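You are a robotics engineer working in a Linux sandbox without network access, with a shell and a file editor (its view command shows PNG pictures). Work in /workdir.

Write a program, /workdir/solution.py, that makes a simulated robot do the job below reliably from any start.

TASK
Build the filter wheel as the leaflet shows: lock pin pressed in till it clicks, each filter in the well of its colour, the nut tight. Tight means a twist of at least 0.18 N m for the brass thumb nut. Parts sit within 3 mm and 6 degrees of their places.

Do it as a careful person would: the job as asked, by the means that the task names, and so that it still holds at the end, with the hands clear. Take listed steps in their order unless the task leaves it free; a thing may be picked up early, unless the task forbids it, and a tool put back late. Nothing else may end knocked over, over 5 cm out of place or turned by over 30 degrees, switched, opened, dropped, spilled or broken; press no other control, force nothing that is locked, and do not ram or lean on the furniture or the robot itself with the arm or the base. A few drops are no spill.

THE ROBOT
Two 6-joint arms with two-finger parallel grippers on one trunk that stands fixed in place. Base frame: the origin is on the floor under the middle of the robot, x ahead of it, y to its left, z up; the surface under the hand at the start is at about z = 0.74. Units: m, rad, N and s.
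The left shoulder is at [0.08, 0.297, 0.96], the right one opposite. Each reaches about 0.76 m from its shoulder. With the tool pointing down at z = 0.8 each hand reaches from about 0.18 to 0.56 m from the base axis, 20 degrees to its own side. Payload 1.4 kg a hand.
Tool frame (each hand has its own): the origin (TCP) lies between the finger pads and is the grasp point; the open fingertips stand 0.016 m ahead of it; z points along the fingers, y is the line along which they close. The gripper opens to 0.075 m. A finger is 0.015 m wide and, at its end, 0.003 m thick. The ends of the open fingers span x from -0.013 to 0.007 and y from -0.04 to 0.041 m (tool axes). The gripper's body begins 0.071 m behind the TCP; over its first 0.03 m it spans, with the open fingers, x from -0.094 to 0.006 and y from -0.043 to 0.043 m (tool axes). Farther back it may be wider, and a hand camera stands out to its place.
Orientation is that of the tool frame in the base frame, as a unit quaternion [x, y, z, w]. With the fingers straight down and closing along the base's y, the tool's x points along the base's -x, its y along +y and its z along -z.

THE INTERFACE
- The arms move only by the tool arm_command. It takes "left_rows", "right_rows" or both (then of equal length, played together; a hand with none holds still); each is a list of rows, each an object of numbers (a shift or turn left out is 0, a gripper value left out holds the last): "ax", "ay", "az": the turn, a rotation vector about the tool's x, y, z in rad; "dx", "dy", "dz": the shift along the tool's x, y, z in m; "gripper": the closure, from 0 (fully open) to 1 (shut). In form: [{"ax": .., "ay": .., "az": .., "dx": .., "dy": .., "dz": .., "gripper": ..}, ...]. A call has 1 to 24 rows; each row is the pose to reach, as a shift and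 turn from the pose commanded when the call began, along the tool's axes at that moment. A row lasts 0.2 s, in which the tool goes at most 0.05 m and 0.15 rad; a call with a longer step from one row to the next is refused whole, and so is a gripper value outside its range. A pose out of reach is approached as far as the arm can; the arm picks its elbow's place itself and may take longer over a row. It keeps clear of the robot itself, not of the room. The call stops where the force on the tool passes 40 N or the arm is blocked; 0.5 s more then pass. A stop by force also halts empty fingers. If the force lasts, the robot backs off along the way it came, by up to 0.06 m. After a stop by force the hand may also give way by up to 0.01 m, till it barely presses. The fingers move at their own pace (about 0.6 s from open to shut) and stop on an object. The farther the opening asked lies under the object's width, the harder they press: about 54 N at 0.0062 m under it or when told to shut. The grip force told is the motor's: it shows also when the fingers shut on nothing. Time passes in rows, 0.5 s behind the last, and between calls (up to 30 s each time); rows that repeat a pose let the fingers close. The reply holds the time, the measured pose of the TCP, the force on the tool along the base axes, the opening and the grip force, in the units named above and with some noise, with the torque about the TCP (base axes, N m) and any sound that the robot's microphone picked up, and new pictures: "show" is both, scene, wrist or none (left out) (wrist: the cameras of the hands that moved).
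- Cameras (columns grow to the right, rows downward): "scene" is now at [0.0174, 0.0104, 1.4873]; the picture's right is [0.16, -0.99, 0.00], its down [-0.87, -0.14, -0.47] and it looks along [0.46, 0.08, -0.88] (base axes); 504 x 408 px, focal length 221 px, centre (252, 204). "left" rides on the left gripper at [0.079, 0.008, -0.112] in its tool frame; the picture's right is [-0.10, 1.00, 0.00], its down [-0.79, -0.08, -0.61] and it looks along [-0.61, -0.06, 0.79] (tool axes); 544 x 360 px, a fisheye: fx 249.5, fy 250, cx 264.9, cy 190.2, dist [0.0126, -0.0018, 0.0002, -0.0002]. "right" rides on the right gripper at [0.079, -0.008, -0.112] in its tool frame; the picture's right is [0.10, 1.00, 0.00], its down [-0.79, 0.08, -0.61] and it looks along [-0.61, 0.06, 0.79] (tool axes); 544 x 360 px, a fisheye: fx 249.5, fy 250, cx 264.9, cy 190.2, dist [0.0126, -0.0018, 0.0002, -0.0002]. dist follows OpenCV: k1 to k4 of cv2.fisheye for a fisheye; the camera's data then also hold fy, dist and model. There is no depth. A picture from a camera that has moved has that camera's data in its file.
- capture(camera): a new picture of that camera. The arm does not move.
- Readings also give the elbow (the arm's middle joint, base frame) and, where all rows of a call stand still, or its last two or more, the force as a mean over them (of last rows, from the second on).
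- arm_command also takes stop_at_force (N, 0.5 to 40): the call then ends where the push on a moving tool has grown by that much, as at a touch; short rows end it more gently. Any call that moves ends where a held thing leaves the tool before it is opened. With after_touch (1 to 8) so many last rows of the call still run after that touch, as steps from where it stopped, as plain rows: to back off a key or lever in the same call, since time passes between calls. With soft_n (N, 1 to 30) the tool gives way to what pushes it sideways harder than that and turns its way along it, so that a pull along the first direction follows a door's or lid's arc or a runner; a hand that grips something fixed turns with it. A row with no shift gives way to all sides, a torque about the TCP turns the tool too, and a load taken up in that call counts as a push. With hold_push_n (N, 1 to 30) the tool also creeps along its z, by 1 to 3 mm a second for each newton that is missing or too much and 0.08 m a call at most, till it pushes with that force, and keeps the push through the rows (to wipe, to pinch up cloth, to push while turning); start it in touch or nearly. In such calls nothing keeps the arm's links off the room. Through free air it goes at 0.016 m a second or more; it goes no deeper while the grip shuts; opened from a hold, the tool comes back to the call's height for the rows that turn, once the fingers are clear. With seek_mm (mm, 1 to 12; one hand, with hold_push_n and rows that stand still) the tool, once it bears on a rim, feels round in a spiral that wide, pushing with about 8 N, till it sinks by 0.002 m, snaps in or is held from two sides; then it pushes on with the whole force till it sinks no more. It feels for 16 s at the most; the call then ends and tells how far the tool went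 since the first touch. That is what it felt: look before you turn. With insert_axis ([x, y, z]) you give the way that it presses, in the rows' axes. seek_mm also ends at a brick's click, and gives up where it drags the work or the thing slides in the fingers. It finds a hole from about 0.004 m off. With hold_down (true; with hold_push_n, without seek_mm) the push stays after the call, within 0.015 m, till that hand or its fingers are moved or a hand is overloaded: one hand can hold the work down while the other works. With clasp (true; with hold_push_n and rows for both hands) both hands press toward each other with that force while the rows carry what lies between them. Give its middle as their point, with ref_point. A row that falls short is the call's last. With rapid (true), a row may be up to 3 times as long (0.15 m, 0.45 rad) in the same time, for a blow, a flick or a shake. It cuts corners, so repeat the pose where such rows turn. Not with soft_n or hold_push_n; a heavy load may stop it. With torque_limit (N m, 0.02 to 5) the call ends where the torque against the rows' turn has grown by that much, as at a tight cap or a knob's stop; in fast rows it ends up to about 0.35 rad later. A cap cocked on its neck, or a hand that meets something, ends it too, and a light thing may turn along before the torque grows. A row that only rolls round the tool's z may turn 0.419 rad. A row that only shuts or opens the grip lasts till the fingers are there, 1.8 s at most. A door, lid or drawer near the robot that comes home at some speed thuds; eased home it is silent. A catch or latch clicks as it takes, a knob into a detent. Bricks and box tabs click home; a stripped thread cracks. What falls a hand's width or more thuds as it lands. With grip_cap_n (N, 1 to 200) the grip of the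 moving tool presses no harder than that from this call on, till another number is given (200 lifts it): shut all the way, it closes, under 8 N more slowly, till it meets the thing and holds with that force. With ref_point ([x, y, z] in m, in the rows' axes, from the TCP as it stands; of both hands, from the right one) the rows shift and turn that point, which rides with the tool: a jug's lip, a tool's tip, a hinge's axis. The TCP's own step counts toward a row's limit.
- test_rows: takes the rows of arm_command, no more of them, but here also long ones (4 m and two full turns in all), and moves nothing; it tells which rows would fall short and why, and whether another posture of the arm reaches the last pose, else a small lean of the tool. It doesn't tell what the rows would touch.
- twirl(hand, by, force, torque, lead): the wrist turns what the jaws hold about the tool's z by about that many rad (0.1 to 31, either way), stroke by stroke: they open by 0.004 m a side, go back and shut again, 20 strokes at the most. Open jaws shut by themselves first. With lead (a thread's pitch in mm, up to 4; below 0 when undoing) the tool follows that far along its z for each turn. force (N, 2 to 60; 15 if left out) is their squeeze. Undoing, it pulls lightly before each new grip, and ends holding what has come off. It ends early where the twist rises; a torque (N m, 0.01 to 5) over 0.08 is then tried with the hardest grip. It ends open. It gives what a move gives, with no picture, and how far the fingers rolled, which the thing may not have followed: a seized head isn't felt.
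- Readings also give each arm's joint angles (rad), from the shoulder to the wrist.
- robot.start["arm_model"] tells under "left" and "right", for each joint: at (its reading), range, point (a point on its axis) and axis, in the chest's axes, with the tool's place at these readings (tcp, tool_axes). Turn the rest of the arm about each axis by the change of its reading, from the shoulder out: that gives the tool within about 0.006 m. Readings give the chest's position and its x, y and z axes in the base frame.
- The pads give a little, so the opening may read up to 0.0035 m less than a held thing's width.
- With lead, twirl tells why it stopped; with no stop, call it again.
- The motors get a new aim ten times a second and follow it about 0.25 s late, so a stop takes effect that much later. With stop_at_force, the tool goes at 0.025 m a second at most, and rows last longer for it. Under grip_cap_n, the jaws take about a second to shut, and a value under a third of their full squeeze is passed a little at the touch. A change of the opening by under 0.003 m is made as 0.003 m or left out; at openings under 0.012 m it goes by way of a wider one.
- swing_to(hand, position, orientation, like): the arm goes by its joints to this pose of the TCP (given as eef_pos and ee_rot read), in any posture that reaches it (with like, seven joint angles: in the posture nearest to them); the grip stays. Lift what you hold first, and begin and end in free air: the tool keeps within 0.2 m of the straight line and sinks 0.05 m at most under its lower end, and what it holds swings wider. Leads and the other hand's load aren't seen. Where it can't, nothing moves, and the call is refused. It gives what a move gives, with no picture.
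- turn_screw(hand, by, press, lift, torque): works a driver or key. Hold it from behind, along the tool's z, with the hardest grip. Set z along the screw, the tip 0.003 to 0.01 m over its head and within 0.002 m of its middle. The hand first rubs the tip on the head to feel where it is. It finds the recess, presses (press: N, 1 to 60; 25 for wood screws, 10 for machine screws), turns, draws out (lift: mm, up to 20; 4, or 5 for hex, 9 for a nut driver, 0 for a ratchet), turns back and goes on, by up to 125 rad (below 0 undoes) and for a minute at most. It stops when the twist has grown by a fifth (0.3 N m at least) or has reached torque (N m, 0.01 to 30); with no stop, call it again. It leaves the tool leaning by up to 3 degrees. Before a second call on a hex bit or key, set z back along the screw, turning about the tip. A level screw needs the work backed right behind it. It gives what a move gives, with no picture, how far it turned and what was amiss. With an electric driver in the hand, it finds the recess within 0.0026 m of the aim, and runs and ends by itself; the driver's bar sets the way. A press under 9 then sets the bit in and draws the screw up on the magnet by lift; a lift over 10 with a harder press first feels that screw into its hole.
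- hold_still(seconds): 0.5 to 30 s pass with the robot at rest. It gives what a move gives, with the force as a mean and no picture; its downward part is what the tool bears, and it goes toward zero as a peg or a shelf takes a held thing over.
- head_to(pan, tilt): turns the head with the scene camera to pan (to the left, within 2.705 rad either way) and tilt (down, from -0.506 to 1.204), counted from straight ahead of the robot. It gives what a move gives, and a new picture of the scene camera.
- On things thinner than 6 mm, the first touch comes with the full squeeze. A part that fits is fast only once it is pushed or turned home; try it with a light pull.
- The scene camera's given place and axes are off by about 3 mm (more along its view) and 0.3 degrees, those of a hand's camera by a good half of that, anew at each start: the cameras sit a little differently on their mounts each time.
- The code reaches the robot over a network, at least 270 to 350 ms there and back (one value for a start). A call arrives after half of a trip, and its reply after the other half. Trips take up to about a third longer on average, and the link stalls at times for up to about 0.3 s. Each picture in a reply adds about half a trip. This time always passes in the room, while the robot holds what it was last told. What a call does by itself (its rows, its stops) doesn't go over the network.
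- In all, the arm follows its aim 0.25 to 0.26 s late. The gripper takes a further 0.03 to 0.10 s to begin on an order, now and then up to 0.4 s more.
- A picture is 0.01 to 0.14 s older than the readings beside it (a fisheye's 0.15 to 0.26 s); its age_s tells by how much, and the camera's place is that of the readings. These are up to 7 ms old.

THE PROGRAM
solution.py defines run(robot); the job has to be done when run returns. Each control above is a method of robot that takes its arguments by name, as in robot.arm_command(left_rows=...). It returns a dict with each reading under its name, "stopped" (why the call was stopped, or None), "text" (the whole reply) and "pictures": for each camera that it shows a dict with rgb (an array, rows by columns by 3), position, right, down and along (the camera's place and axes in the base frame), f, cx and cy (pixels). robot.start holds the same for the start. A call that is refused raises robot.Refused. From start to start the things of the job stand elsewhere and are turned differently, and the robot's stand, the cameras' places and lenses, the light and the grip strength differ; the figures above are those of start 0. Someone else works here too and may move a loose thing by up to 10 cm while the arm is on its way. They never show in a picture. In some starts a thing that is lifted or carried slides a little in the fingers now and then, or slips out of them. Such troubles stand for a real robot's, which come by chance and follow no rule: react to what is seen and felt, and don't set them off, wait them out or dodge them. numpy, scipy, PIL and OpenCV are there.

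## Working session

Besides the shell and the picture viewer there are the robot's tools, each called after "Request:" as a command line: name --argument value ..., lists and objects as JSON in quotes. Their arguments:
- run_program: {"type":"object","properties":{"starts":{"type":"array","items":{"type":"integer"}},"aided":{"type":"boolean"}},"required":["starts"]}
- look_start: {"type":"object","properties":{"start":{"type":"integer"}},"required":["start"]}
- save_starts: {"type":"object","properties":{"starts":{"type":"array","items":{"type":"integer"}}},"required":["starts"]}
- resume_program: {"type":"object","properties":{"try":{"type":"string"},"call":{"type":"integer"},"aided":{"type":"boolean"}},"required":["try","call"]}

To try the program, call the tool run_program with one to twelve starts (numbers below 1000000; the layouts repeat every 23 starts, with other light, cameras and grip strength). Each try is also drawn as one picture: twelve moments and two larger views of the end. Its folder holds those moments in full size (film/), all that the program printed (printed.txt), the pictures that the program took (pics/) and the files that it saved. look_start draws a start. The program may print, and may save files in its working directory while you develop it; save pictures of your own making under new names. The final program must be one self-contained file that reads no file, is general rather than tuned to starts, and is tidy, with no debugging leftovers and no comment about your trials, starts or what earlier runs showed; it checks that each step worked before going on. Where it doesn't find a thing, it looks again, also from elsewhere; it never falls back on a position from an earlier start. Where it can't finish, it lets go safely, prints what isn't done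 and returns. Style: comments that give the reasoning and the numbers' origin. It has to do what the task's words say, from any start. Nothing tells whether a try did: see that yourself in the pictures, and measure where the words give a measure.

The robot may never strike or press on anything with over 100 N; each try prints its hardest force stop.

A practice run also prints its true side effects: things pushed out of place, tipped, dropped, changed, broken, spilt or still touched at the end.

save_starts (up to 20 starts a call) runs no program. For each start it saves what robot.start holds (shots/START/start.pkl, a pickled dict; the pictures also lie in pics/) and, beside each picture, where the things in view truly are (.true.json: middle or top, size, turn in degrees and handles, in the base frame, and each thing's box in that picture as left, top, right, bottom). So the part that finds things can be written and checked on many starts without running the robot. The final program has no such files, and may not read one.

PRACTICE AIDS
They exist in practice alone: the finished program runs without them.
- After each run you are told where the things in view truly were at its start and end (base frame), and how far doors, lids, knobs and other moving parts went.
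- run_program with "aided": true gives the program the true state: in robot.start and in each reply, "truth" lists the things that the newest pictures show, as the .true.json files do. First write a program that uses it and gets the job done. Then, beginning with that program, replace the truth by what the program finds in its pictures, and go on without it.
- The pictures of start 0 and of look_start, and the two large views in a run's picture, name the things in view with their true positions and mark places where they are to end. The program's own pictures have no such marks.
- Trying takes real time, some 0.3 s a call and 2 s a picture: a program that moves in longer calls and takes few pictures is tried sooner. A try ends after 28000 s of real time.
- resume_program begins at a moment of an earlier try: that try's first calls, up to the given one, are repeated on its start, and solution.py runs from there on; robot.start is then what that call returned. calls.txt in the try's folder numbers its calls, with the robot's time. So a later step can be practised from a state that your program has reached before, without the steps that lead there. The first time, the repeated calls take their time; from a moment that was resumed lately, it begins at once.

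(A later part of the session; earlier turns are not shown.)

```bash
cd /workdir && sed -n 420,700p src/c_vision.py
```

```text
        """Take it that a part rests there. On top of other things it may well be askew."""
        part.loose = spreads(10, 0.1, 0.1, 10) if place[2] == 0 else spreads(6, 5, 12, 12)
        part.put(self.table, *self.resting(part.name, place, yaw, tilt), part.loose)
        part.known = True

    def grasp(self, part, hand):
        """Shut jaws have centred the part and squared its axis; it may yet pivot or slide in them."""
        part.attach(hand, np.array([0.4 * MM, 2 * MM, 0.4 * MM, 2 * DEG, 1 * DEG, 2 * DEG]))
        part.loose = np.array([3 * MM, 0.3 * MM, 3 * MM, 1 * DEG, 8 * DEG, 1 * DEG])
        p, R = part.local()
        lever, H = R @ waist(part.name), np.zeros((2, len(self.belief.x)))
        H[:, part.slot] = np.r_[EY, np.cross(lever, EY)], np.r_[0 * EY, np.cross(R[:, 2], EY)]
        miss = -np.array([p[1] + lever[1], R[1, 2]])
        self.belief.P = self.belief.solve(self.belief.x.copy(), H, miss, np.array([0.2 * MM, 0.5 * DEG]) ** -2)

    def candidates(self, view, part, low, high, tilt=0.0, level=0.0):
        """Search a rectangle for a part resting at a level over the table: a list of Finds."""
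        eye, top = view.camera.pose()[0], self.table.pose()[0]
        p, R = self.resting(part.name, level * EZ, 0, tilt)
        height = top[2] + (level if part.name == 'leaflet' else (p + R @ part.middle)[2])
        turns = part.name in ('lamp', 'turret') or np.sin(tilt) > 0.5
        yaws = (np.arange(-18, 19, 3) if part.name == 'leaflet' else np.arange(0, 360, 10 if turns else 360)) * DEG
        around = [thing for thing in self.scene(view) if thing[0] is not part and thing[0] not in self.riders(part)]

        def staged(place, yaw, others=()):
            p, R = self.resting(part.name, np.r_[place[:2], level], yaw, tilt)
            riders = [(body, p + top + R @ body.local()[0], R @ body.local()[1]) for body in self.riders(part)]
            return [(part, p + top, R), *riders, *(around if level else others)]

        def peaks(place, drawn, reach, count):
            agreement, shifts = view.match(*drawn[:3], reach)
            tops = (agreement == cv2.dilate(agreement, np.ones((5, 5)))) & (agreement > 0.25)
            order = np.argsort(-agreement[tops])[:count]
            rays = view.rays(view.project(np.array([*place[:2], height])) + shifts[tops][order])
            return zip(agreement[tops][order], eye + rays * (height - eye[2]) / rays[:, 2:])

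        # A part looks much the same over a tile that is a quarter of its distance wide.
        tile = 0.25 * np.linalg.norm(np.r_[(low + high) / 2, height] - eye)
        counts = np.ceil((high - low) / tile).astype(int)
        rough = []
        for index in np.ndindex(*counts):
            place = low + (np.array(index) + 0.5) * (high - low) / counts
            drawn = [d for d in (view.template(staged(place, yaw), 0) for yaw in yaws[::3]) if d is not None]
            drawn = [d for d in drawn if d[0].shape == drawn[0][0].shape]
            if drawn:
                blend = drawn[0][0], np.mean([d[1] for d in drawn], 0), np.max([d[2] for d in drawn], 0)
                scale = np.abs(view.slopes(np.array([[*place, height]]))[0, :, :2]).sum(1).max()
                rough += [(score, spot) for score, spot in peaks(place, blend, 0.55 * tile * scale, 3)
                          if np.all((spot[:2] > low) & (spot[:2] < high))]
        found, tried = [], []
        for _, spot in sorted(rough, key=lambda entry: -entry[0]):
            if len(tried) < (4 if part.span > 0.06 else 8) and all(
                    np.linalg.norm(spot - old) > min(part.span, 0.06) for old in tried):
                tried.append(spot)
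                drawn = [(view.template(staged(spot, yaw, around), 0), yaw) for yaw in yaws]
                fits = [Find(score, np.r_[place[:2], level], yaw, tilt) for d, yaw in drawn if d and d[3] > 0.4
                        for score, place in peaks(spot, d, 0.12 * np.ptp(d[0][0, :, 0]) + 2, 1)]
                if fits:
                    best = max(fits, key=lambda fit: fit.score)
                    found.append(best._replace(score=view.evidence(staged(best.place, best.yaw, around), 0)))
        # It has to lie clear of the other things, and on top of something.
        return sorted((find for find in found
                       if self.room(np.r_[find.place[:2], height][None], part, *self.riders(part))[0] > 2 * MM
                       and (not level or self.room((find.place + top)[None], part)[0] < 8 * MM)),
                      key=lambda find: -find.score)

    def riders(self, part):
        return [body for body in self.parts.values() if body.parent is part and body.known]

    def search(self, view, part, centre, reach):
        """Look for a part around a point, also fallen over or lying on the lamp; best Find first."""
        tilts = dict(lamp=[0], turret=[0], keeper=[0], holder=[0], pin=[90], collar=[0, 90], diffuser=[0, 90],
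                     washer=[0, 90]).get(part.name, [0, 90, 180])
        lamp, places = self.parts['lamp'], [(0.0, centre[:2] - reach, centre[:2] + reach)]
        if lamp.known and part is not lamp:
            low = np.maximum(centre[:2] - reach, lamp.pose()[0][:2] - 0.11)
            high = np.minimum(centre[:2] + reach, lamp.pose()[0][:2] + 0.11)
            levels = [38 * MM] + [level for name, level in (('turret', 59 * MM), ('keeper', 74 * MM))
                                  if self.parts[name].parent is lamp]
            places += [(level, low, high) for level in levels if np.all(high > low)]
        return sorted((find for (level, low, high), tilt in itertools.product(places, tilts)
                       for find in self.candidates(view, part, low, high, tilt * DEG, level)),
                      key=lambda find: -find.score)

    def shows(self, view, part):
        """How strongly (up to 1) a picture shows the part where it is believed to be."""
        scene = self.scene(view)
        return view.evidence(scene, [thing[0] for thing in scene].index(part))

    def identify(self, view, part):
        """Which loose part this is: cells differ in colour, the washer from the diffuser by its bore."""
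        names = [name for name in next((group for group in TWINS if part.name in group), [part.name])
                 if name == part.name or self.parts[name].parent is not self.parts['lamp']]
        scene = self.scene(view)
        drawn = view.template(scene, [thing[0] for thing in scene].index(part))
        if drawn and part.name in TINTS:
            chroma = np.linalg.norm(drawn[1][..., 1:], axis=2) * drawn[2]
            hue = np.median(sample(view.features, drawn[0])[chroma > 0.8 * chroma.max(), 1:], axis=0)
            return max(names, key=lambda name: unit(features(np.array(TINTS[name]))[1:]) @ hue)
        if drawn and 'washer' in names and len(names) > 1 and abs(part.pose()[1][2, 2]) > 0.9:
            face = crown(part) + np.stack(np.meshgrid(np.arange(-12, 13), np.arange(-12, 13), 0), -1)[:, :, 0] * MM
            shade = blur(sample(view.features, view.project(face))[..., 0], 1)
            self.depth = cv2.morphologyEx(shade, cv2.MORPH_BLACKHAT, np.ones((11, 11)))[7:-7, 7:-7].max()
            return 'washer' if self.depth > 0.4 else 'diffuser'
        return part.name

    def exchange(self, part, twin):
        """Two parts have been taken for each other."""
        for field in ('slot', 'parent', 'p', 'R', 'known', 'loose'):
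            mine, theirs = getattr(part, field), getattr(twin, field)
            setattr(part, field, theirs)
            setattr(twin, field, mine)

    def face_pin(self, view):
        """The pin's head looks alike both ways round; turn it to where the shaft's streaks show."""
        pin = self.parts['pin']
        middle, axis = pin.point(waist('pin')), pin.pose()[1][:, 2]
        across = unit(np.cross(axis, middle - view.camera.pose()[0]))
        along, aside = np.meshgrid(np.linspace(13, 21, 9) * MM, np.linspace(-5, 5, 21) * MM)

        def streaks(way):
            pixels = view.project(middle + along[..., None] * way + aside[..., None] * across)
            steps = np.diff(np.median(sample(view.features, pixels)[..., 0], axis=1))
            return np.abs(steps).sum() - abs(steps.sum())       # a plain edge counts for nothing

        self.streaks = streaks(axis), streaks(-axis)
        if streaks(axis) > streaks(-axis):
            p, R = pin.local()
            pin.put(pin.parent, p + 2 * R @ waist('pin'), R @ rot(np.pi * EX), spreads(1, 1, 1, 3))

    def find_table_edge(self, view):
        """The table's front edge is the step from dark to bright that runs along the base's y."""
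        x, y = np.meshgrid(np.arange(0.12, 0.5, 0.002), np.arange(-0.25, 0.45, 0.01))
        ground = sample(view.light, view.project(np.dstack([x, y, np.full_like(x, TABLE)])))
        profile = np.median(np.minimum(ground.mean(2), 1.0), axis=0)
        edge = x[0, 2 + np.argmax(profile[4:] - profile[:-4])]
        self.lay(self.parts['floor'], np.array([edge + 5 * MM, 0, 0]), 0)

    def survey(self, view):
        """Find the parts not yet known anywhere within the arms' reach."""
        if not self.parts['floor'].known:
            self.find_table_edge(view)
        low, high = np.array([self.parts['floor'].p[0] - 0.01, -0.5]), np.array([0.85, 0.75])
        for name in ('lamp', 'turret', 'leaflet'):
            part = self.parts[name]
            found = [] if part.known else self.candidates(view, part, low, high)
            self.offers[name] = found
            if found and found[0].score > (0.25 if name == 'leaflet' else 0.45):
                self.lay(part, *found[0][1:])
        # The small parts resemble each other, so the spots are shared out among them as a whole.
        wanted = [part for part in self.parts.values() if not part.known and part.span < 0.06]
        spots, offers = [], {}
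        for i, part in enumerate(wanted):
            self.offers[part.name] = self.candidates(view, part, low, high, 90 * DEG * (part.name == 'pin'))
            for find in self.offers[part.name]:
                if find.score > 0.45:
                    near = [j for j, spot in enumerate(spots) if np.linalg.norm(spot - find.place) < 16 * MM]
                    spots += [] if near else [find.place]
                    offers.setdefault((i, near[0] if near else len(spots) - 1), find)
        worth = np.zeros((len(wanted), len(spots)))
        for pair, find in offers.items():
            worth[pair] = find.score ** 3
        for pair in zip(*linear_sum_assignment(-worth)):
            if pair in offers:
                self.lay(wanted[pair[0]], *offers[pair][1:])
        self.observe(view)
        for part in wanted:
            if part.known and part.name in TINTS:
                self.exchange(part, self.parts[self.identify(view, part)])

    def room(self, points, *apart):
        """How far each point is from the nearest known thing, those named left out."""
        room = np.full(len(points), np.inf)
        centre = points.mean(0)
        extent = np.linalg.norm(points - centre, axis=1).max()
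        for body, p, R in self.scene():
            near = np.linalg.norm(p + R @ body.middle - centre) < body.span + extent + 0.05
            if near and body not in apart and body.name != 'floor':
                local = (points - p) @ R
                room = np.minimum(room, np.min([solid.gap(local) for solid in body.solids], axis=0))
        return room

    def clearance(self, p, R, spheres, *apart):
        """Least distance of spheres on a tool with this pose from the robot, the table and the things."""
        points = p + spheres[:, :3] @ R.T
        room = [self.room(points, *apart), TRUNK.gap(points), points[:, 2] - self.table.pose()[0][2]]
        return np.min(room - spheres[:, 3])

    def spot(self, view, scene, k):
        """Match the scene's k-th body near its place. Gives the agreement, the sensitivities of
        its place in the picture, its miss there, and that miss's spread in px; or None."""
        body, p, R = scene[k]
        drawn = view.template(scene, k)
        if drawn is None or drawn[3] < 0.3:
            return None
        centre = (p + R @ body.middle)[None]
        H = view.sensitivity(body, np.repeat(centre, 2, 0), view.slopes(centre)[0])
        doubt = 3 * np.sqrt(np.linalg.eigvalsh(H @ self.belief.P @ H.T)[-1]) + 4
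        reach = min(doubt + 0.5 * np.linalg.norm(H[:, body.slot] * body.loose), 70)
        agreement, shifts = view.match(*drawn[:3], reach, shaded=body.name not in PALE)
        # Things mostly stay put: a match far from the expected place has to be clearly better.
        merit = agreement + 0.1 * np.exp(-np.sum(shifts ** 2, axis=2) / doubt ** 2)
        best = np.unravel_index(merit.argmax(), merit.shape)
        step = shifts[0, 1, 0] - shifts[0, 0, 0]
        return agreement[best], H, shifts[best], 0.6 * step + 0.1 * np.linalg.norm(shifts[best]) + 0.3

    def observe(self, view):
        """Bring the belief into line with a picture.

        Gives each part's agreement with it, for the parts that should be in plain view."""
        belief, scene = self.belief, self.scene(view)
        agreements, spotted = {}, {}
        for k, (body, _, _) in enumerate(scene):
            found = None if body.name in ('hand', 'floor', 'leaflet') else self.spot(view, scene, k)
            if found:
                agreements[body.name] = found[0]
                if found[0] > (0.65 if body.parent is view.camera.parent else 0.5):
                    spotted[body] = found[1:]
        self.sort_out(spotted)
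        prior = belief.x.copy()
        if spotted:
            H, miss, sigma = (np.concatenate([entry[i] * np.ones((2, 1) if i == 0 else 2)
                                              for entry in spotted.values()]) for i in range(3))
            belief.solve(prior, H, miss, sigma ** -2.0)
        hand = view.camera.parent
        bodies = list(spotted) + [body for body, _, _ in scene if hand in (body, getattr(body, 'parent', 0))]
        P = belief.P
        for reaches in ((6, 4.5), (3.5, 2.5), (2, 1.5)):
            scene, rims, self.tags = self.scene(view), {}, {}
            for k, (body, _, _) in enumerate(scene):
                if body in bodies:
                    view.tags = []
                    outline = view.edges(scene, k)
                    if len(outline[0]) >= 6:
                        rims[body], self.tags[body] = outline, view.tags
            for reach in reaches if rims else ():
                rows, self.last = [], {}
                for body, outline in rims.items():
                    H, miss, trust = view.measure(body, *outline, reach)
                    self.last[body] = outline, miss, trust
                    # The errors along one outline hang together: it counts as 12 to 30 points.
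                    share = min(1, (30 if body.span > 0.06 else 12) / len(miss))
                    rows.append((H, miss, share * trust / (0.3 ** 2 + (0.9 * miss / reach) ** 2)))
                P = belief.solve(prior, *map(np.concatenate, zip(*rows)))
        belief.P = P
        return agreements

    def sort_out(self, spotted):
        """A part found where the others don't allow it has been moved: free its place."""
        freed = []
        while spotted:
            bodies = list(spotted)
            H = np.vstack([spotted[body][0] for body in bodies])
            miss = np.concatenate([spotted[body][1] for body in bodies])
            noise = np.repeat([spotted[body][2] ** 2 for body in bodies], 2)
            inverse = np.linalg.inv(H @ self.belief.P @ H.T + np.diag(noise))
            pull = (inverse @ miss).reshape(-1, 2)
            odd = [v @ np.linalg.solve(inverse[2 * i:2 * i + 2, 2 * i:2 * i + 2], v) for i, v in enumerate(pull)]
            if max(odd) < 11:       # chi-square with two degrees of freedom, 99.6 %
                return
            body = bodies[int(np.argmax(odd))]
            if body in freed:
                del spotted[body]
            else:
                freed.append(body)
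                self.belief.loosen(body.slot, body.loose)
```

```bash
cd /workdir && cat src/d_arm.py src/e_plan.py
```

```text
# ---------------------------------------------------------------- moving an arm

def hull(opening):
    """Spheres (x, y, z, radius) that trace the outside of a hand, in the tool's axes."""
    half, spheres = opening / 2 / MM, []
    for z in (16.8, 13.8, 8, 1, -6, -14, -23, -33, -45, -57):
        thick = max(5.7 - 0.176 * z, 3.1 - 0.412 * z)
        back = 6 if z > 14 else 0.895 * z - 19.3
        for x in np.linspace(back, 6.6, 2 + int((6.6 - back) / 9)):
            spheres += [(x, s * y, z, 0) for s in (-1, 1) for y in (half, half + thick)]
    # The rack that drives the fingers; the body; the camera on its bracket; the wrist.
    spheres += itertools.product((-94, -75), np.linspace(-43, 43, 7), (-54, -68), [0])
    spheres += itertools.product(np.linspace(-82, -6, 5), np.linspace(-33, 33, 4), (-83, -103), [14])
    spheres += [(x, y, z, r) for x, z, r in ((82, -114, 24), (50, -125, 22), (20, -125, 22)) for y in (-8, 8)]
    spheres += [(-44, 0, z, 55) for z in (-150, -190, -230)]
    return np.array(spheres) * MM


class Arm:
    """Drives one hand. The poses that it is given are true ones, as the belief has them."""

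    def __init__(self, robot, world, side):
        self.robot, self.world, self.side = robot, world, side
        self.hand = world.hands[side]
        self.chain = self.hand.chain
        self.aim = self.hand.q.copy()       # the commanded pose, as joint angles
        self.held, self.parked, self.adrift, self.blocked = None, False, False, []
        self.reply, self.told, self.view, self.seen = None, '', None, {}

    def take(self, reply):
        self.reply, self.told = reply, self.told + reply['text']
        self.hand.read(reply, None if reply['stopped'] else self.aim)
        self.adrift |= bool(reply['stopped']) or 'out of reach' in reply['text']
        if reply['stopped']:
            self.aim = self.hand.q.copy()
        if self.held:
            if self.hand.opening < GRIPS[self.held.name].width - 6 * MM:
                raise Lost(self.let_go())
            self.world.belief.loosen(self.held.slot, 0.1 * self.held.loose)
        picture = (reply.get('pictures') or {}).get(self.side)
        if picture:
            self.view = View(picture, self.hand.camera)
            self.seen = self.world.observe(self.view)

    def let_go(self):
        """The part in the hand stays behind, about where it is now."""
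        part, self.held = self.held, None
        part.loose = spreads(4, 4, 8, 4)
        part.attach(self.world.table, 0.4 * part.loose)
        return part

    def send(self, path, opening=None, look=False, **options):
        """Play a list of joint vectors, one a row. Tells whether they were played to the end."""
        # A fisheye picture is up to 0.26 s old and the arm 0.26 s late: two rows let it settle.
        path, self.parked, self.told = list(path) + [path[-1]] * 2 * look, False, ''
        for first in range(0, len(path), 24):
            p, R = self.chain.forward(self.aim)[:2]
            rows = []
            for q in path[first:first + 24]:
                place, axes = self.chain.forward(q)[:2]
                step = np.r_[(place - p) @ R, rotvec(R.T @ axes)]
                rows.append(dict(zip(('dx', 'dy', 'dz', 'ax', 'ay', 'az'), step.tolist())))
            if opening is not None:
                rows[0]['gripper'] = float(np.clip(1 - opening / 0.075, 0, 1))
            show = {'show': 'wrist'} if look and first + 24 >= len(path) else {}
            reply = self.robot.arm_command(**{self.side + '_rows': rows}, **show, **options)
            self.aim = q
            self.take(reply)
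            if reply['stopped']:
                if 'torque_limit' in options:
                    return False
                raise Trouble(reply['stopped'])
        return True

    def stay(self, opening=None, look=False):
        """Stand still; four rows give the fingers the time to move."""
        self.send([self.aim] * (1 if opening is None else 4), opening, look)

    def anchor(self):
        """In free air: after a stop the commanded pose is only roughly known, so name it outright."""
        aim = np.clip(self.hand.q, self.chain.low + 0.01, self.chain.high - 0.01)
        p, R = self.chain.forward(aim)[:2]
        reply = self.robot.swing_to(hand=self.side, position=p.tolist(), like=np.insert(aim, 2, 0).tolist(),
                                    orientation=Rotation.from_matrix(R).as_quat().tolist())
        self.aim, self.adrift = aim, False
        self.take(reply)

    def lag(self):
        return np.linalg.norm(self.chain.forward(self.aim)[0] - self.chain.forward(self.hand.q)[0])

    def pushing(self, q, force):
        """The aim that makes the soft joints push with this force on something that holds them at q."""
        return q + force @ self.chain.forward(q)[2][:3] / Chain.STIFF

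    def joints(self, p, R):
        """The aim for a pose, with the weight of a held part made up for."""
        q = self.hand.joints_for(p, R)[0]
        q = self.pushing(q, GRIPS[self.held.name].weight * EZ) if self.held else q
        return np.clip(q, self.chain.low + 0.01, self.chain.high - 0.01)

    def paced(self, corners, stride):
        """Rows from the aim through these joint vectors, none longer than stride. They start and
        end slowly: after an abrupt stop the soft arm overshoots by a quarter of its last step."""
        corners = np.array([self.aim, *corners])
        poses = [self.chain.forward(q)[:2] for q in corners]
        # A row may turn three times as many rad as it may go metres.
        costs = [max(np.linalg.norm(b[0] - a[0]), np.linalg.norm(rotvec(a[1].T @ b[1])) / 3) + 1e-9
                 for a, b in zip(poses, poses[1:])]
        way, count = np.r_[0, np.cumsum(costs)], 4 + int(sum(costs) / stride) + int(min(sum(costs) / 0.03, 4))
        steps = np.minimum.reduce([np.arange(count) + 0.5, np.arange(count)[::-1] + 0.5, np.full(count, 4)])
        marks = way[-1] * np.cumsum(steps) / steps.sum()
        return list(np.array([np.interp(marks, way, column) for column in corners.T]).T)

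    def straight(self, start, end):
        (p, R), turn = start, rotvec(end[1] @ start[1].T)
        count = 1 + int(max(np.linalg.norm(end[0] - p) / 0.02, np.linalg.norm(turn) / 0.08))
        return [self.joints(p + (end[0] - p) * k, rot(turn * k) @ R) for k in np.linspace(0, 1, count + 1)[1:]]

    def line(self, p, R, stride=0.025):
        return self.paced(self.straight(self.hand.pose(), (p, R)), stride)

    def easing(self, p, R):
        """Rows that end right at a pose: a shake that dies away leaves no joint stuck short of it."""
        rows = self.line(p, R)
        rows += [rows[-1]] * 9
        return rows[:-13] + [q + 2 * Chain.STICK * (-1) ** k * (1 - k / 12) for k, q in enumerate(rows[-13:])]

    def rise(self, height, **options):
        p, R = self.hand.pose()
        self.send(self.line(p + height * EZ, R), **options)

    def bulk(self, opening):
        """Spheres around the hand and what it holds."""
        spheres = hull(opening)
        if self.held:
            p, R = self.held.local()
            rims = np.array([solid.at + polar(solid.radius, angle, z) for solid in self.held.solids
                             for z in (solid.low, solid.high) for angle in np.arange(0, 360, 30) * DEG])
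            spheres = np.vstack([spheres, np.c_[p + rims @ R.T, np.zeros(len(rims))]])
        return spheres

    def travel(self, p, R, opening=None, look=False):
        """Rise, go round the shoulder, and come down. A part is carried no higher than it takes to
        clear things, so that it would not fall far; an empty hand keeps more distance."""
        world, start = self.world, self.hand.pose()
        spheres = self.bulk(max(self.hand.opening, opening or 0))
        margin = (22 if self.held else 45) * MM
        floor = TABLE + (0.2 if not world.parts['lamp'].known else 0.03 if self.held else 0.08)
        first, last = self.joints(*start), self.joints(p, R)
        shares = np.linspace(0, 1, 2 + int(np.abs(last - first).max() / 0.04))
        places, turns = zip(*[self.hand.pose_at(first + k * (last - first)) for k in shares])
        places, apart = np.array(places), [self.held] if self.held else []
        for place, axes in zip(places, turns):
            place[2] = max(min(start[0][2], p[2]), floor - np.min(spheres[:, :3] @ axes[2] - spheres[:, 3]))
            while place[2] < TABLE + 0.3 and world.clearance(place, axes, spheres, *apart) < margin:
                place[2] += 5 * MM
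        # Climb ahead of time, by 15 mm a step, and from and to the two ends.
        heights = np.r_[max(places[0, 2], start[0][2]), places[1:-1, 2], max(places[-1, 2], p[2])]
        steps = np.abs(np.arange(len(shares))[:, None] - np.arange(len(shares)))
        places[:, 2] = np.max(heights - 15 * MM * np.maximum(steps - 1, 0), axis=1)
        if places[0, 2] > start[0][2] + 4 * MM:
            self.rise(places[0, 2] - start[0][2])
        if self.adrift:
            self.anchor()
        descend = places[-1, 2] > p[2] + 2 * MM
        self.send(self.paced([self.joints(*pose) for pose in zip(places[1:], turns[1:])], 0.035),
                  opening, look and not descend)
        if descend:
            self.send(self.line(p, R), look=look)
        if self.lag() > 25 * MM:        # friction accounts for up to 12 mm
            self.adrift = True
            raise Trouble('the hand falls short of its goal')

    def park(self):
        """Swing out to the arm's own side, out of the head camera's view of the table."""
        if not self.parked:
            away = 50 * DEG * np.sign(self.chain.shoulder[1])
            self.travel(self.chain.shoulder * [1, 1, 0] + polar(0.27, away, 1.0), attitude(away, 0))
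            self.parked = True

    def vantage(self, point, distance, aside):
        """A pose from which the camera has a point in the middle of its picture, or None."""
        yaw = heading(point - self.chain.shoulder) + aside
        for lean, back in itertools.product(np.arange(-10, 41, 10) * DEG, (1, 1.25, 1.5)):
            R = attitude(yaw, lean)
            p = point - R @ (self.hand.lens_at + back * distance * self.hand.lens_axes[:, 2])
            if self.hand.joints_for(p, R)[1] > 0.1 and self.world.clearance(p, R, hull(0.075)) > 0.03:
                return p, R
        return None


# ---------------------------------------------------------------- choosing a grip
#
# Every part is round, and the jaws close across its axis. So a part keeps its slant to the
# fingers while it is carried: to tilt it, the hand leans differently at the two ends of the way.

PLAY = 5 * MM       # between each open finger and the part
TIPS = np.array([[6.6, 0, 16.8], [-6.9, 0, 13.8]]) * MM     # the corners of a finger's end
# Over the bare table the gripper's rack allows about -38 degrees, and the camera 50.
LEANS = np.array([-46, -43, -40, -37, -34, -30, -25, -12, 0, 10, 20, 30, 40, 44, 47, 50, 53, 56, 60]) * DEG
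YAWS = np.arange(-180, 180, 10) * DEG

# A way for a part to rest: the middle of its gripped length, its tilt for a hand with one of these
# yaws, how far below that middle the fingers may go, and how hard it may have to be pushed there.
Rest = namedtuple('Rest', 'middle tilt yaws depth push', defaults=[0])
Leg = namedtuple('Leg', 'merit arm hold start start_yaw end end_yaw')


def rests(name, middle, axis):
    """The ways to describe a part with this axis: a tilted one can be taken from either end."""
    tilt = np.arccos(np.clip(axis[2], -1, 1))
    if np.sin(tilt) < 0.2:
        ways = [(np.pi * (axis[2] < 0), YAWS)]
    else:
        ways = [(tilt, [heading(-axis)]), (-tilt, [heading(axis)])]
    depth = underside(name, ways[0][0]) - (max(GRIPS[name].clear, 1.5 * MM) if tilt < 1 else 1.5 * MM)
    return [Rest(middle, tilt, yaws, depth) for tilt, yaws in ways]


def hold_for(name, slant, *ends):
    """The part's middle and axis in the tool's axes, where the pads overlap it most."""
    R, grip = attitude(0, slant), GRIPS[name]
    ahead, up = np.meshgrid(np.arange(-25, 25, 0.5), np.arange(-25, 25, 0.5))
    places = np.c_[ahead.ravel(), 0 * up.ravel(), up.ravel()] * MM
    for end in ends:
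        vertical = rot(end.tilt * EY) @ EZ
        places = places[places @ vertical + np.min(TIPS @ R.T @ vertical) > -end.depth - 1e-6]
    touch = np.outer(np.linspace(-0.5, 0.5, 9), (grip.high - grip.low) * EZ)
    x, _, z = np.moveaxis((touch - places[:, None]) @ R / MM, 2, 0)
    inside = np.minimum.reduce([6.6 - x, 15 + 0.217 * x - 0.976 * z, 14.4 + 0.745 * x - 0.667 * z, (z + 20) / 2])
    return -places[np.argmax(np.tanh(inside / 4).sum(1))] @ R, EZ @ R


def tool_pose(hold, middle, axis, yaw):
    """The pose in which a tool with this yaw has its part at this middle, with this axis."""
    def triad(first, across):
        normal = unit(np.cross(first, across))
        return np.array([first, normal, np.cross(first, normal)])

    R = triad(axis, polar(1, yaw + np.pi / 2)).T @ triad(hold[1], EY)
    return middle - R @ hold[0], R


class Planner:
    """Finds the next leg of a part's way to its seat."""

    GOOD = 1.2      # merit of a leg with some room and some reach to spare at both ends

    def __init__(self, arms, part):
        self.arms, self.part, self.world = arms, part, arms[0].world
        self.spheres, self.holds, self.stances = hull(GRIPS[part.name].width + 2 * PLAY), {}, {}

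    def merit(self, arm, hold, rest, yaw):
        """How well an arm can stand at the part, push on it and rise from it; 0 if it cannot."""
        chain, spheres = arm.chain, self.spheres
        p, R = tool_pose(hold, rest.middle, axis_of(yaw, rest.tilt), yaw)
        q, margin = arm.hand.joints_for(p, R)
        if margin < 0.02 or any(np.linalg.norm(p - place) < 8 * MM and np.linalg.norm(R - axes) < 0.1
                                for place, axes in arm.blocked):
            return 0
        margin = min(margin, arm.hand.joints_for(p + 0.04 * EZ, R)[1])
        room = self.world.clearance(p, R, spheres, self.part)
        if rest.push:
            aim = arm.pushing(q, -rest.push * EZ)
            place, axes = chain.forward(aim)[:2]
            margin = min(margin, *(aim - chain.low), *(chain.high - aim))
            room = min(room, *(TRUNK.gap(place + spheres[:, :3] @ axes.T) - spheres[:, 3] + 15 * MM))
        if margin < 0.02 or room <= 0:
            return 0
        off = abs(wrap(yaw - heading(rest.middle - chain.shoulder)))
        return max(0.6 * np.sqrt(min(margin / 0.4, 1)) + np.sqrt(min(room / (7 * MM), 1)) - 0.1 * off, 0.01)

    def stance(self, arm, hold, rest):
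        """(merit, yaw) of the best way to stand at a rest, or None."""
        key = arm.side, *hold[0], *hold[1], *rest.middle, rest.tilt, *rest.yaws
        if key not in self.stances:
            self.stances[key] = max((self.merit(arm, hold, rest, yaw), yaw) for yaw in rest.yaws)
        return self.stances[key] if self.stances[key][0] else None

    def leg(self, starts, ends, upright=0.5):
        """The best way to carry the part in one grip, or None. Each rad of lean costs so much merit."""
        options = []
        for arm, start, end, lean in itertools.product(self.arms, starts, ends, LEANS):
            last = wrap(lean - start.tilt + end.tilt)
            if LEANS[0] - 1e-6 < last < LEANS[-1] + 1e-6:
                key = lean, start.tilt, end.tilt, start.depth, end.depth
                if key not in self.holds:
                    self.holds[key] = hold_for(self.part.name, lean - start.tilt, start, end)
                hold = self.holds[key]
                here = self.stance(arm, hold, start)
                there = here and self.stance(arm, hold, end)
                if there:
                    merit = here[0] + there[0] - upright * (abs(lean) + abs(last))
                    options.append(Leg(merit, arm, hold, start, here[1], end, there[1]))
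        return max(options, key=lambda leg: leg.merit, default=None)

    def sweep(self, rest):
        """For turning a seated part: arm, hold, and the widest range of yaw that a hand can cover."""
        options = []
        for arm, lean in itertools.product(self.arms, np.arange(0, 41, 10) * DEG):
            hold = hold_for(self.part.name, lean, rest)
            yaws = heading(rest.middle - arm.chain.shoulder) + np.arange(-120, 121, 5) * DEG
            for good, run in itertools.groupby(yaws, lambda yaw: self.merit(arm, hold, rest, yaw) > 0.7):
                run = list(run)
                if good and len(run) > 4:
                    options.append((run[-1] - run[0] - 2 * lean, arm, hold, run[0], run[-1]))
        if not options:
            raise Trouble('no hand can turn the ' + self.part.name)
        return max(options, key=lambda option: option[0])[1:]

    def spots(self, near):
        """Free places on the table, those that both arms reach with ease first."""
        span = max(solid.radius for solid in self.part.solids)
        edge, top = self.world.parts['floor'].pose()[0][0], self.world.table.pose()[0][2]
        grid = np.array([(x, y, top + 5 * MM) for x in np.arange(edge + span + 0.03, 0.6, 0.02)
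                         for y in np.arange(-0.3, 0.55, 0.02)])
        room = np.array([self.world.room(point[None], self.part)[0] for point in grid]) - span
        cost = 0.3 * np.linalg.norm(grid - near, axis=1) + grid[:, 0] - 4 * np.minimum(room, 0.045)
        chosen = []
        for point in grid[room > 0.022][np.argsort(cost[room > 0.022])]:
            if all(np.linalg.norm(point - old) > 0.06 for old in chosen):
                chosen.append(point)
                yield point - 5 * MM * EZ

    def route(self, seat):
        """The first leg toward the seat: right there if it can be, else to a spot on the table
        where the other arm or another grip can take over."""
        name, axis = self.part.name, self.part.pose()[1][:, 2]
        starts = rests(name, self.part.point(waist(name)), axis)
        direct = self.leg(starts, [seat])
        if direct and direct.merit > self.GOOD:
            return direct
        axes = [] if name == 'pin' else [EZ] if axis[2] > -0.5 else [-EZ]
        if name == 'pin' or axis[2] < 0.5:
            axes += [polar(1, yaw) for yaw in YAWS[::2]]
        options = [(direct.merit + 0.3, direct)] if direct else []
        for spot in itertools.islice(self.spots((starts[0].middle + seat.middle) / 2), 12):
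            for way in axes:
                stops = rests(name, spot + underside(name, np.arccos(way[2])) * EZ, way)
                first = self.leg(starts, stops)
                second = first and self.leg(stops, [seat])
                if second:
                    options.append((min(first.merit, second.merit), first))
                elif first:     # no further from there yet, but nearer the robot or more upright
                    gain = way[2] - axis[2] + 4 * (starts[0].middle[0] - spot[0])
                    options += [(gain + 0.1 * first.merit - 10, first)] if gain > 0.3 else []
            if options and max(option[0] for option in options) > self.GOOD + 0.3:
                break
        return max(options, key=lambda option: option[0], default=(0, None))[1]

    def slide(self, seat):
        """For a part that no hand can grip where it lies: an arm, its tool's axes, and the shift
        by which a shut fingertip can draw the part to where it can be gripped; or None.

        Rolled so that the camera is at its side, a hand reaches 3 cm farther and clears more."""
        name, world, spheres = self.part.name, self.world, hull(0)
        middle, axis = self.part.point(waist(name)), self.part.pose()[1][:, 2]
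        top, span = crown(self.part), max(solid.radius for solid in self.part.solids)

        def room(arm, R, shift):
            p = top + shift - R @ lowest(spheres, R)
            if min(arm.hand.joints_for(p + up * EZ, R)[1] for up in (0, 0.04)) < 0.02:
                return -1
            return world.clearance(p, R, spheres, self.part)

        ways = []
        for arm, yaw, lean, roll in itertools.product(self.arms, (-20, 0, 20), range(15, 65, 5), range(-120, 121, 30)):
            R = attitude(heading(top - arm.chain.shoulder) + yaw * DEG, lean * DEG) @ rot(roll * DEG * EZ)
            ways.append((min(room(arm, R, 0), 12 * MM) - 1e-4 * lean, arm, R))
        ways = sorted((way for way in ways if way[0] > -3 * MM), key=lambda way: -way[0])[:25]
        for length, yaw in itertools.product((0.04, 0.07, 0.1, 0.14) if ways else (), YAWS[::2]):
            line = np.outer(np.linspace(0.2, 1, 5), polar(length, yaw))
            if line[-1, 0] < 0.5 * length and world.room(middle + line, self.part).min() > span + 4 * MM:
                stops = rests(name, middle + line[-1], axis)
                nearest = [next(self.spots(middle), middle)[:2], middle[2]]
                leg = self.leg(stops, [seat]) or self.leg(stops, rests(name, np.hstack(nearest), axis))
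                for _, arm, R in ways if leg and leg.merit > self.GOOD else ():
                    if min(room(arm, R, shift) for shift in line) > 2 * MM:
                        return arm, R, line[-1]
        return None


def crown(part):
    """The middle of a resting part's top."""
    tilt = np.arccos(np.clip(part.pose()[1][2, 2], -1, 1))
    return part.point(waist(part.name)) + underside(part.name, np.pi - tilt) * EZ


def lowest(spheres, R):
    """The lowest point of the fingers' ends, in the tool's axes."""
    ends = spheres[spheres[:, 2] > 13 * MM, :3]
    heights = ends @ R[2]
    return ends[heights < heights.min() + 0.5 * MM].mean(0)
```

```bash
cd /workdir && sed -n 1,290p src/f_job.py
```

```text
# ---------------------------------------------------------------- the job

# Where each part's underside belongs, in the lamp's axes, and the heights above that (mm) at which
# it has to pass a rim: the stud's end at 104 mm, the spindle's shoulder and the turret's hub at 86,
# the window's rim, the tab, and the wells' rings.
SEATS = {'collar': (38 * MM * EZ, (66, 48)),
         'diffuser': (WINDOW, (3,)),
         'turret': (52 * MM * EZ, (52, 34)),
         'pin': (SOCKET + 3.5 * MM * EZ, (14.5,)),
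         **{name: (well + 56.2 * MM * EZ, (4.8,)) for name, well in WELLS.items()},
         'keeper': (72 * MM * EZ, (14,)),
         'washer': (87 * MM * EZ, (17,)),
         'nut': (102.5 * MM * EZ, (1.5,))}      # where it meets the thread
THREAD = 5.5 * MM       # from there down to the washer
# The leaflet's order, in stages: each is looked over before the next one covers it.
STAGES = [('collar', 'diffuser'), ('turret', 'pin', *WELLS), ('keeper', 'washer', 'nut')]
# The lead-ins take a part from about 2 mm off. If it stays on a rim, it is tried that far aside.
DODGES = [np.zeros(3)] * 2 + [polar(2 * MM, angle * DEG) for angle in (0, 180, 90, 270)]
# The pin meets the socket 10 mm above its seat. A light push sets it against the catch, at 5 mm.
SET_PUSH, SET_HEIGHT = 14, 8 * MM


class Job:
    def __init__(self, robot):
        self.robot, self.world = robot, World(robot.start)
        self.arms = [Arm(robot, self.world, side) for side in ('left', 'right')]
        self.arm, self.parts = self.arms[0], self.world.parts
        self.lamp, self.done = self.parts['lamp'], set()

    def use(self, arm):
        """One arm works at a time; the other waits at its side."""
        for other in self.arms:
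            if other is not arm and not other.held:
                self.arm = other
                other.park()
        self.arm = arm or next((other for other in self.arms if other.held), self.arm)
        return arm

    # ------------------------------------------------------------ finding things

    def overview(self):
        self.use(None)
        return self.world.head_view(self.robot.head_to(pan=0.15, tilt=1.0)['pictures']['scene'])

    def peer(self, point, distance, aside=0.0):
        """Look at a point with the nearer hand's camera, or the loaded one's; None if out of reach."""
        arms = [arm for arm in self.arms if arm.held] or self.arms
        for arm in sorted(arms, key=lambda arm: np.linalg.norm(point - arm.chain.shoulder)):
            pose = arm.vantage(point, distance, aside)
            if pose:
                self.use(arm).travel(*pose, opening=None if arm.held else 0.075, look=True)
                return arm.view
        return None

    def lookouts(self, near):
        """(view, centre, reach) for a search: around a point, then with the head, then all over."""
        top, edge = self.world.table.pose()[0][2], self.parts['floor'].pose()[0][0]
        if near is not None:
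            near = np.r_[near[:2], top]
            yield self.peer(near, 0.33), near, 0.13
        yield self.overview(), np.array([0.55, 0.1, top]), np.array([0.55 - edge, 0.6])
        for y, x in itertools.product((0.5, 0.28, 0.06, -0.16, -0.38), (edge + 0.1, edge + 0.32)):
            yield self.peer(np.array([x, y, top]), 0.33), np.array([x, y, top]), 0.13

    def locate(self, part):
        """Search for a part, and make sure of each find from close by."""
        self.done.discard(part.name)
        near = part.pose()[0] if part.known else None
        if part.known and part.name in SEATS and np.linalg.norm(self.offset(part)[:2]) < 0.03:
            if self.over_seat(part):
                return
        part.known, tried = False, []
        for view, centre, reach in self.lookouts(near):
            finds = self.world.search(view, part, centre, reach) if view else []
            for find in finds[:4]:
                if find.score > 0.42 and all(np.linalg.norm((find.place - old)[:2]) > 0.025 for old in tried):
                    tried.append(find.place)
                    if self.inspect(part, find):
                        return
        raise Trouble(f'the {part.name} is nowhere to be seen')

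    def over_seat(self, part):
        """A part lost over its seat may have dropped into it, or hang on the way there."""
        part.known = False
        view = self.peer(self.seat(part).middle, 0.2)
        if view is None:
            return False
        self.confirm(self.lamp)

        def shown(up):
            self.fix(part, up)
            return self.world.shows(view, part)

        heights = np.arange(-THREAD * (part.name == 'nut'), SEATS[part.name][1][0] * MM, 1.5 * MM)
        shown(max(heights, key=shown))
        self.world.belief.loosen(part.slot, part.loose)
        self.world.observe(view)
        return self.world.shows(view, part) > 0.35

    def inspect(self, part, find):
        """Have a close look at a find. Tells whether the part's place is known after that."""
        world, distance = self.world, 0.2 + part.span
        world.lay(part, *find[1:])
        point = part.point(part.middle)
        view = self.peer(point, distance)
        part.known = False
        finds = world.search(view, part, point, 0.04) if view else []
        if not finds or finds[0].score < 0.45:
            return False
        world.lay(part, *finds[0][1:])
        world.observe(view)
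        if world.shows(view, part) < 0.55:
            part.known = False
            return False
        name = world.identify(view, part)
        if name != part.name:
            world.exchange(part, self.parts[name])
            return part.known
        if part.name == 'pin':
            world.face_pin(view)
        if finds[0].tilt or finds[0].place[2]:      # one view leaves its height or its axis in doubt
            for aside in (0.7, -0.7):
                self.peer(part.point(part.middle), distance, aside)
        return True

    def refresh(self):
        """Other things may have been moved, too: find them anew, to keep clear of them."""
        view = self.overview()
        for name, agreement in self.world.observe(view).items():
            if agreement < 0.4 and self.parts[name].parent is self.world.table and name != 'lamp':
                self.parts[name].known = False
        self.world.survey(view)

    def confirm(self, part):
        # A thing as large as the lamp still agrees by half when it is 2 cm off.
        if self.arm.seen.get(part.name, 1) < (0.62 if part is self.lamp else 0.45):
            raise Lost(part)

    def mistaken(self, part, name):
        if name != part.name:
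            self.world.exchange(part, self.parts[name])
            raise Trouble(f'that is the {name}, not the {part.name}')

    # ------------------------------------------------------------ carrying a part

    def seat(self, part, push=0):
        place, waistline = SEATS[part.name][0], waist(part.name)
        return Rest(self.lamp.point(place + waistline), 0.0, YAWS, waistline[2] - GRIPS[part.name].clear, push)

    def offset(self, part):
        """From its seat to the part, in the lamp's axes."""
        return (part.point(waist(part.name)) - self.seat(part).middle) @ self.lamp.pose()[1]

    def placed(self, part):
        miss = self.offset(part)
        return (part.parent is self.lamp and np.linalg.norm(miss[:2]) < 2 * MM
                and miss[2] < (SET_HEIGHT if part.name == 'pin' else 2.2 * MM))

    def seated(self, part):
        return self.placed(part) and self.world.shows(self.arm.view, part) > 0.25

    def fix(self, part, up=0.0):
        """A seated part is one with the lamp from now on; only the turret's turn matters."""
        spin = heading(self.lamp.pose()[1].T @ part.pose()[1][:, 0])
        part.loose, part.known = spreads(1, 1, 1, 2), True
        part.put(self.lamp, SEATS[part.name][0] + up * EZ, rot(spin * EZ), spreads(0.3, 0.3, 0.2, 1))

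    def clamp(self, part, stand):
        """Bring the open fingers to the pose that stand() gives, and shut them on the part."""
        arm = self.arm
        arm.send(arm.easing(*stand()), look=True)
        miss = stand()[0] - arm.hand.pose()[0]
        if np.linalg.norm(miss) > 2 * MM:
            arm.send(arm.easing(*stand()))
            if np.linalg.norm(stand()[0] - arm.hand.pose()[0]) > 4 * MM:
                arm.blocked.append(stand())
                raise Lost(part)
        arm.stay(opening=0)
        # The pads give by up to 3.5 mm.
        if not -4.5 * MM < arm.hand.opening - GRIPS[part.name].width < 1.5 * MM:
            if part.name == 'collar' and -3 * MM < arm.hand.opening - GRIPS['nut'].width < 0:
                self.mistaken(part, 'nut')
            raise Lost(part)
        self.world.grasp(part, arm.hand)
        arm.held = part

    def grip(self, part, leg):
        """Come down on a part, looking on the way whether it is still there."""
        arm, name = self.use(leg.arm), part.name

        def stand(up=0.0):
            axis, yaw = part.pose()[1][:, 2], leg.start_yaw
            if len(leg.start.yaws) == 1:
                yaw = heading(-axis * leg.start.tilt)
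            p, R = tool_pose(leg.hold, part.point(waist(name)), axis_of(yaw, leg.start.tilt), yaw)
            return p + up * EZ, R

        arm.travel(*stand(0.06), opening=GRIPS[name].width + 2 * PLAY, look=True)
        self.confirm(part)
        self.mistaken(part, self.world.identify(arm.view, part))
        if np.linalg.norm(part.point(waist(name)) - leg.start.middle) > 15 * MM:
            raise Trouble(f'the {name} needs another grip')
        arm.send(arm.line(*stand(0.025)), look=True)
        self.confirm(part)
        self.clamp(part, stand)
        arm.stay(look=True)

    def lift(self):
        """Lift the held part a little; if it does not come, let it be."""
        self.arm.rise(0.03, look=True)
        if self.arm.lag() > 20 * MM:
            raise Lost(self.release())

    def hold(self):
        """The held part's middle and axis in the tool's axes."""
        p, R = self.arm.held.local()
        return p + R @ waist(self.arm.held.name), R[:, 2]

    def lower(self, rows, p, R, force=2.5):
        """After these rows go on down to a pose, and bear on what is there."""
        arm = self.arm
        end = arm.pushing(arm.joints(p, R), -force * EZ)
        count = 5 + int(np.linalg.norm(arm.chain.forward(end)[0] - arm.chain.forward(rows[-1])[0]) / 0.008)
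        arm.send(rows + list(np.linspace(rows[-1], end, count + 1)[1:]), look=True)

    def push(self, force):
        """Push the held part down and slacken again, all in one call: a soft arm that is left far
        behind its aim counts as blocked. Tells whether something snapped."""
        arm = self.arm
        peak = arm.pushing(arm.hand.q, -force * EZ)
        arm.send([*np.linspace(arm.aim, peak, 10)[1:], peak, peak, *np.linspace(peak, arm.aim, 10)], look=True)
        return 'snap' in arm.told

    def release(self):
        """Slacken first: a tense arm would jump when the jaws open."""
        arm = self.arm
        arm.send(arm.paced([arm.hand.q], 0.02))
        part = arm.let_go()
        arm.stay(opening=GRIPS[part.name].width + 2 * PLAY)
        return part

    def set_down(self, rest, yaw):
        """Put the held part on the table."""
        arm, part = self.arm, self.arm.held

        def over(up):
            return tool_pose(self.hold(), rest.middle + up * EZ, axis_of(yaw, rest.tilt), yaw)

        arm.travel(*over(0.025), look=True)
        self.lower(arm.easing(*over(3 * MM)), *over(0), force=1.5)
        self.release()
        place = part.point(waist(part.name)) * [1, 1, 0]
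        self.world.lay(part, place, heading(part.pose()[1][:, 0]) if rest.tilt == 0 else yaw, rest.tilt)
        # A part on its side would roll far at a touch: it comes to rest between the fingers first.
        arm.stay(opening=GRIPS[part.name].width + 4 * PLAY if rest.tilt else None, look=True)
        arm.rise(0.05, look=True)

    def put_away(self):
        """Put the held part on a free spot, in whichever way the present grip allows."""
        arm, name = self.arm, self.arm.held.name
        planner, options = Planner([arm], arm.held), []
        for spot in itertools.islice(planner.spots(arm.hand.pose()[0]), 12):
            for tilt in (90, -90) if name == 'pin' else (0, 90, -90, 180):
                rest = Rest(spot + underside(name, abs(tilt) * DEG) * EZ, tilt * DEG, YAWS, 0)
                stance = planner.stance(arm, self.hold(), rest)
                options += [(stance[0] - abs(tilt) / 90, rest, stance[1])] if stance else []
        if not options:
            raise Trouble(f'there is no place to put the {name} down')
        self.set_down(*max(options, key=lambda option: option[0])[1:])

    def insert(self, part, yaw):
        """Thread the held part past each rim on the way to its seat."""
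        arm, gates = self.arm, np.array(SEATS[part.name][1]) * MM

        def over(up, aside=np.zeros(3)):
            return tool_pose(self.hold(), self.seat(part).middle + up * EZ + aside, EZ, yaw)

        arm.travel(*over(gates[0] + 0.022), look=True)
        self.confirm(self.lamp)
        for gate in gates:
            for dodge in DODGES:
                arm.send(arm.easing(*over(gate + 9 * MM, dodge)), look=True)
                self.confirm(self.lamp)
                self.lower(arm.easing(*over(gate + 0.5 * MM, dodge)), *over(max(gate - 6 * MM, 0), dodge))
                miss = self.offset(part)
                if miss[2] < max(gate - 2.4 * MM, 2.2 * MM) and np.linalg.norm(miss[:2]) < 2.6 * MM:
                    break
            else:
```

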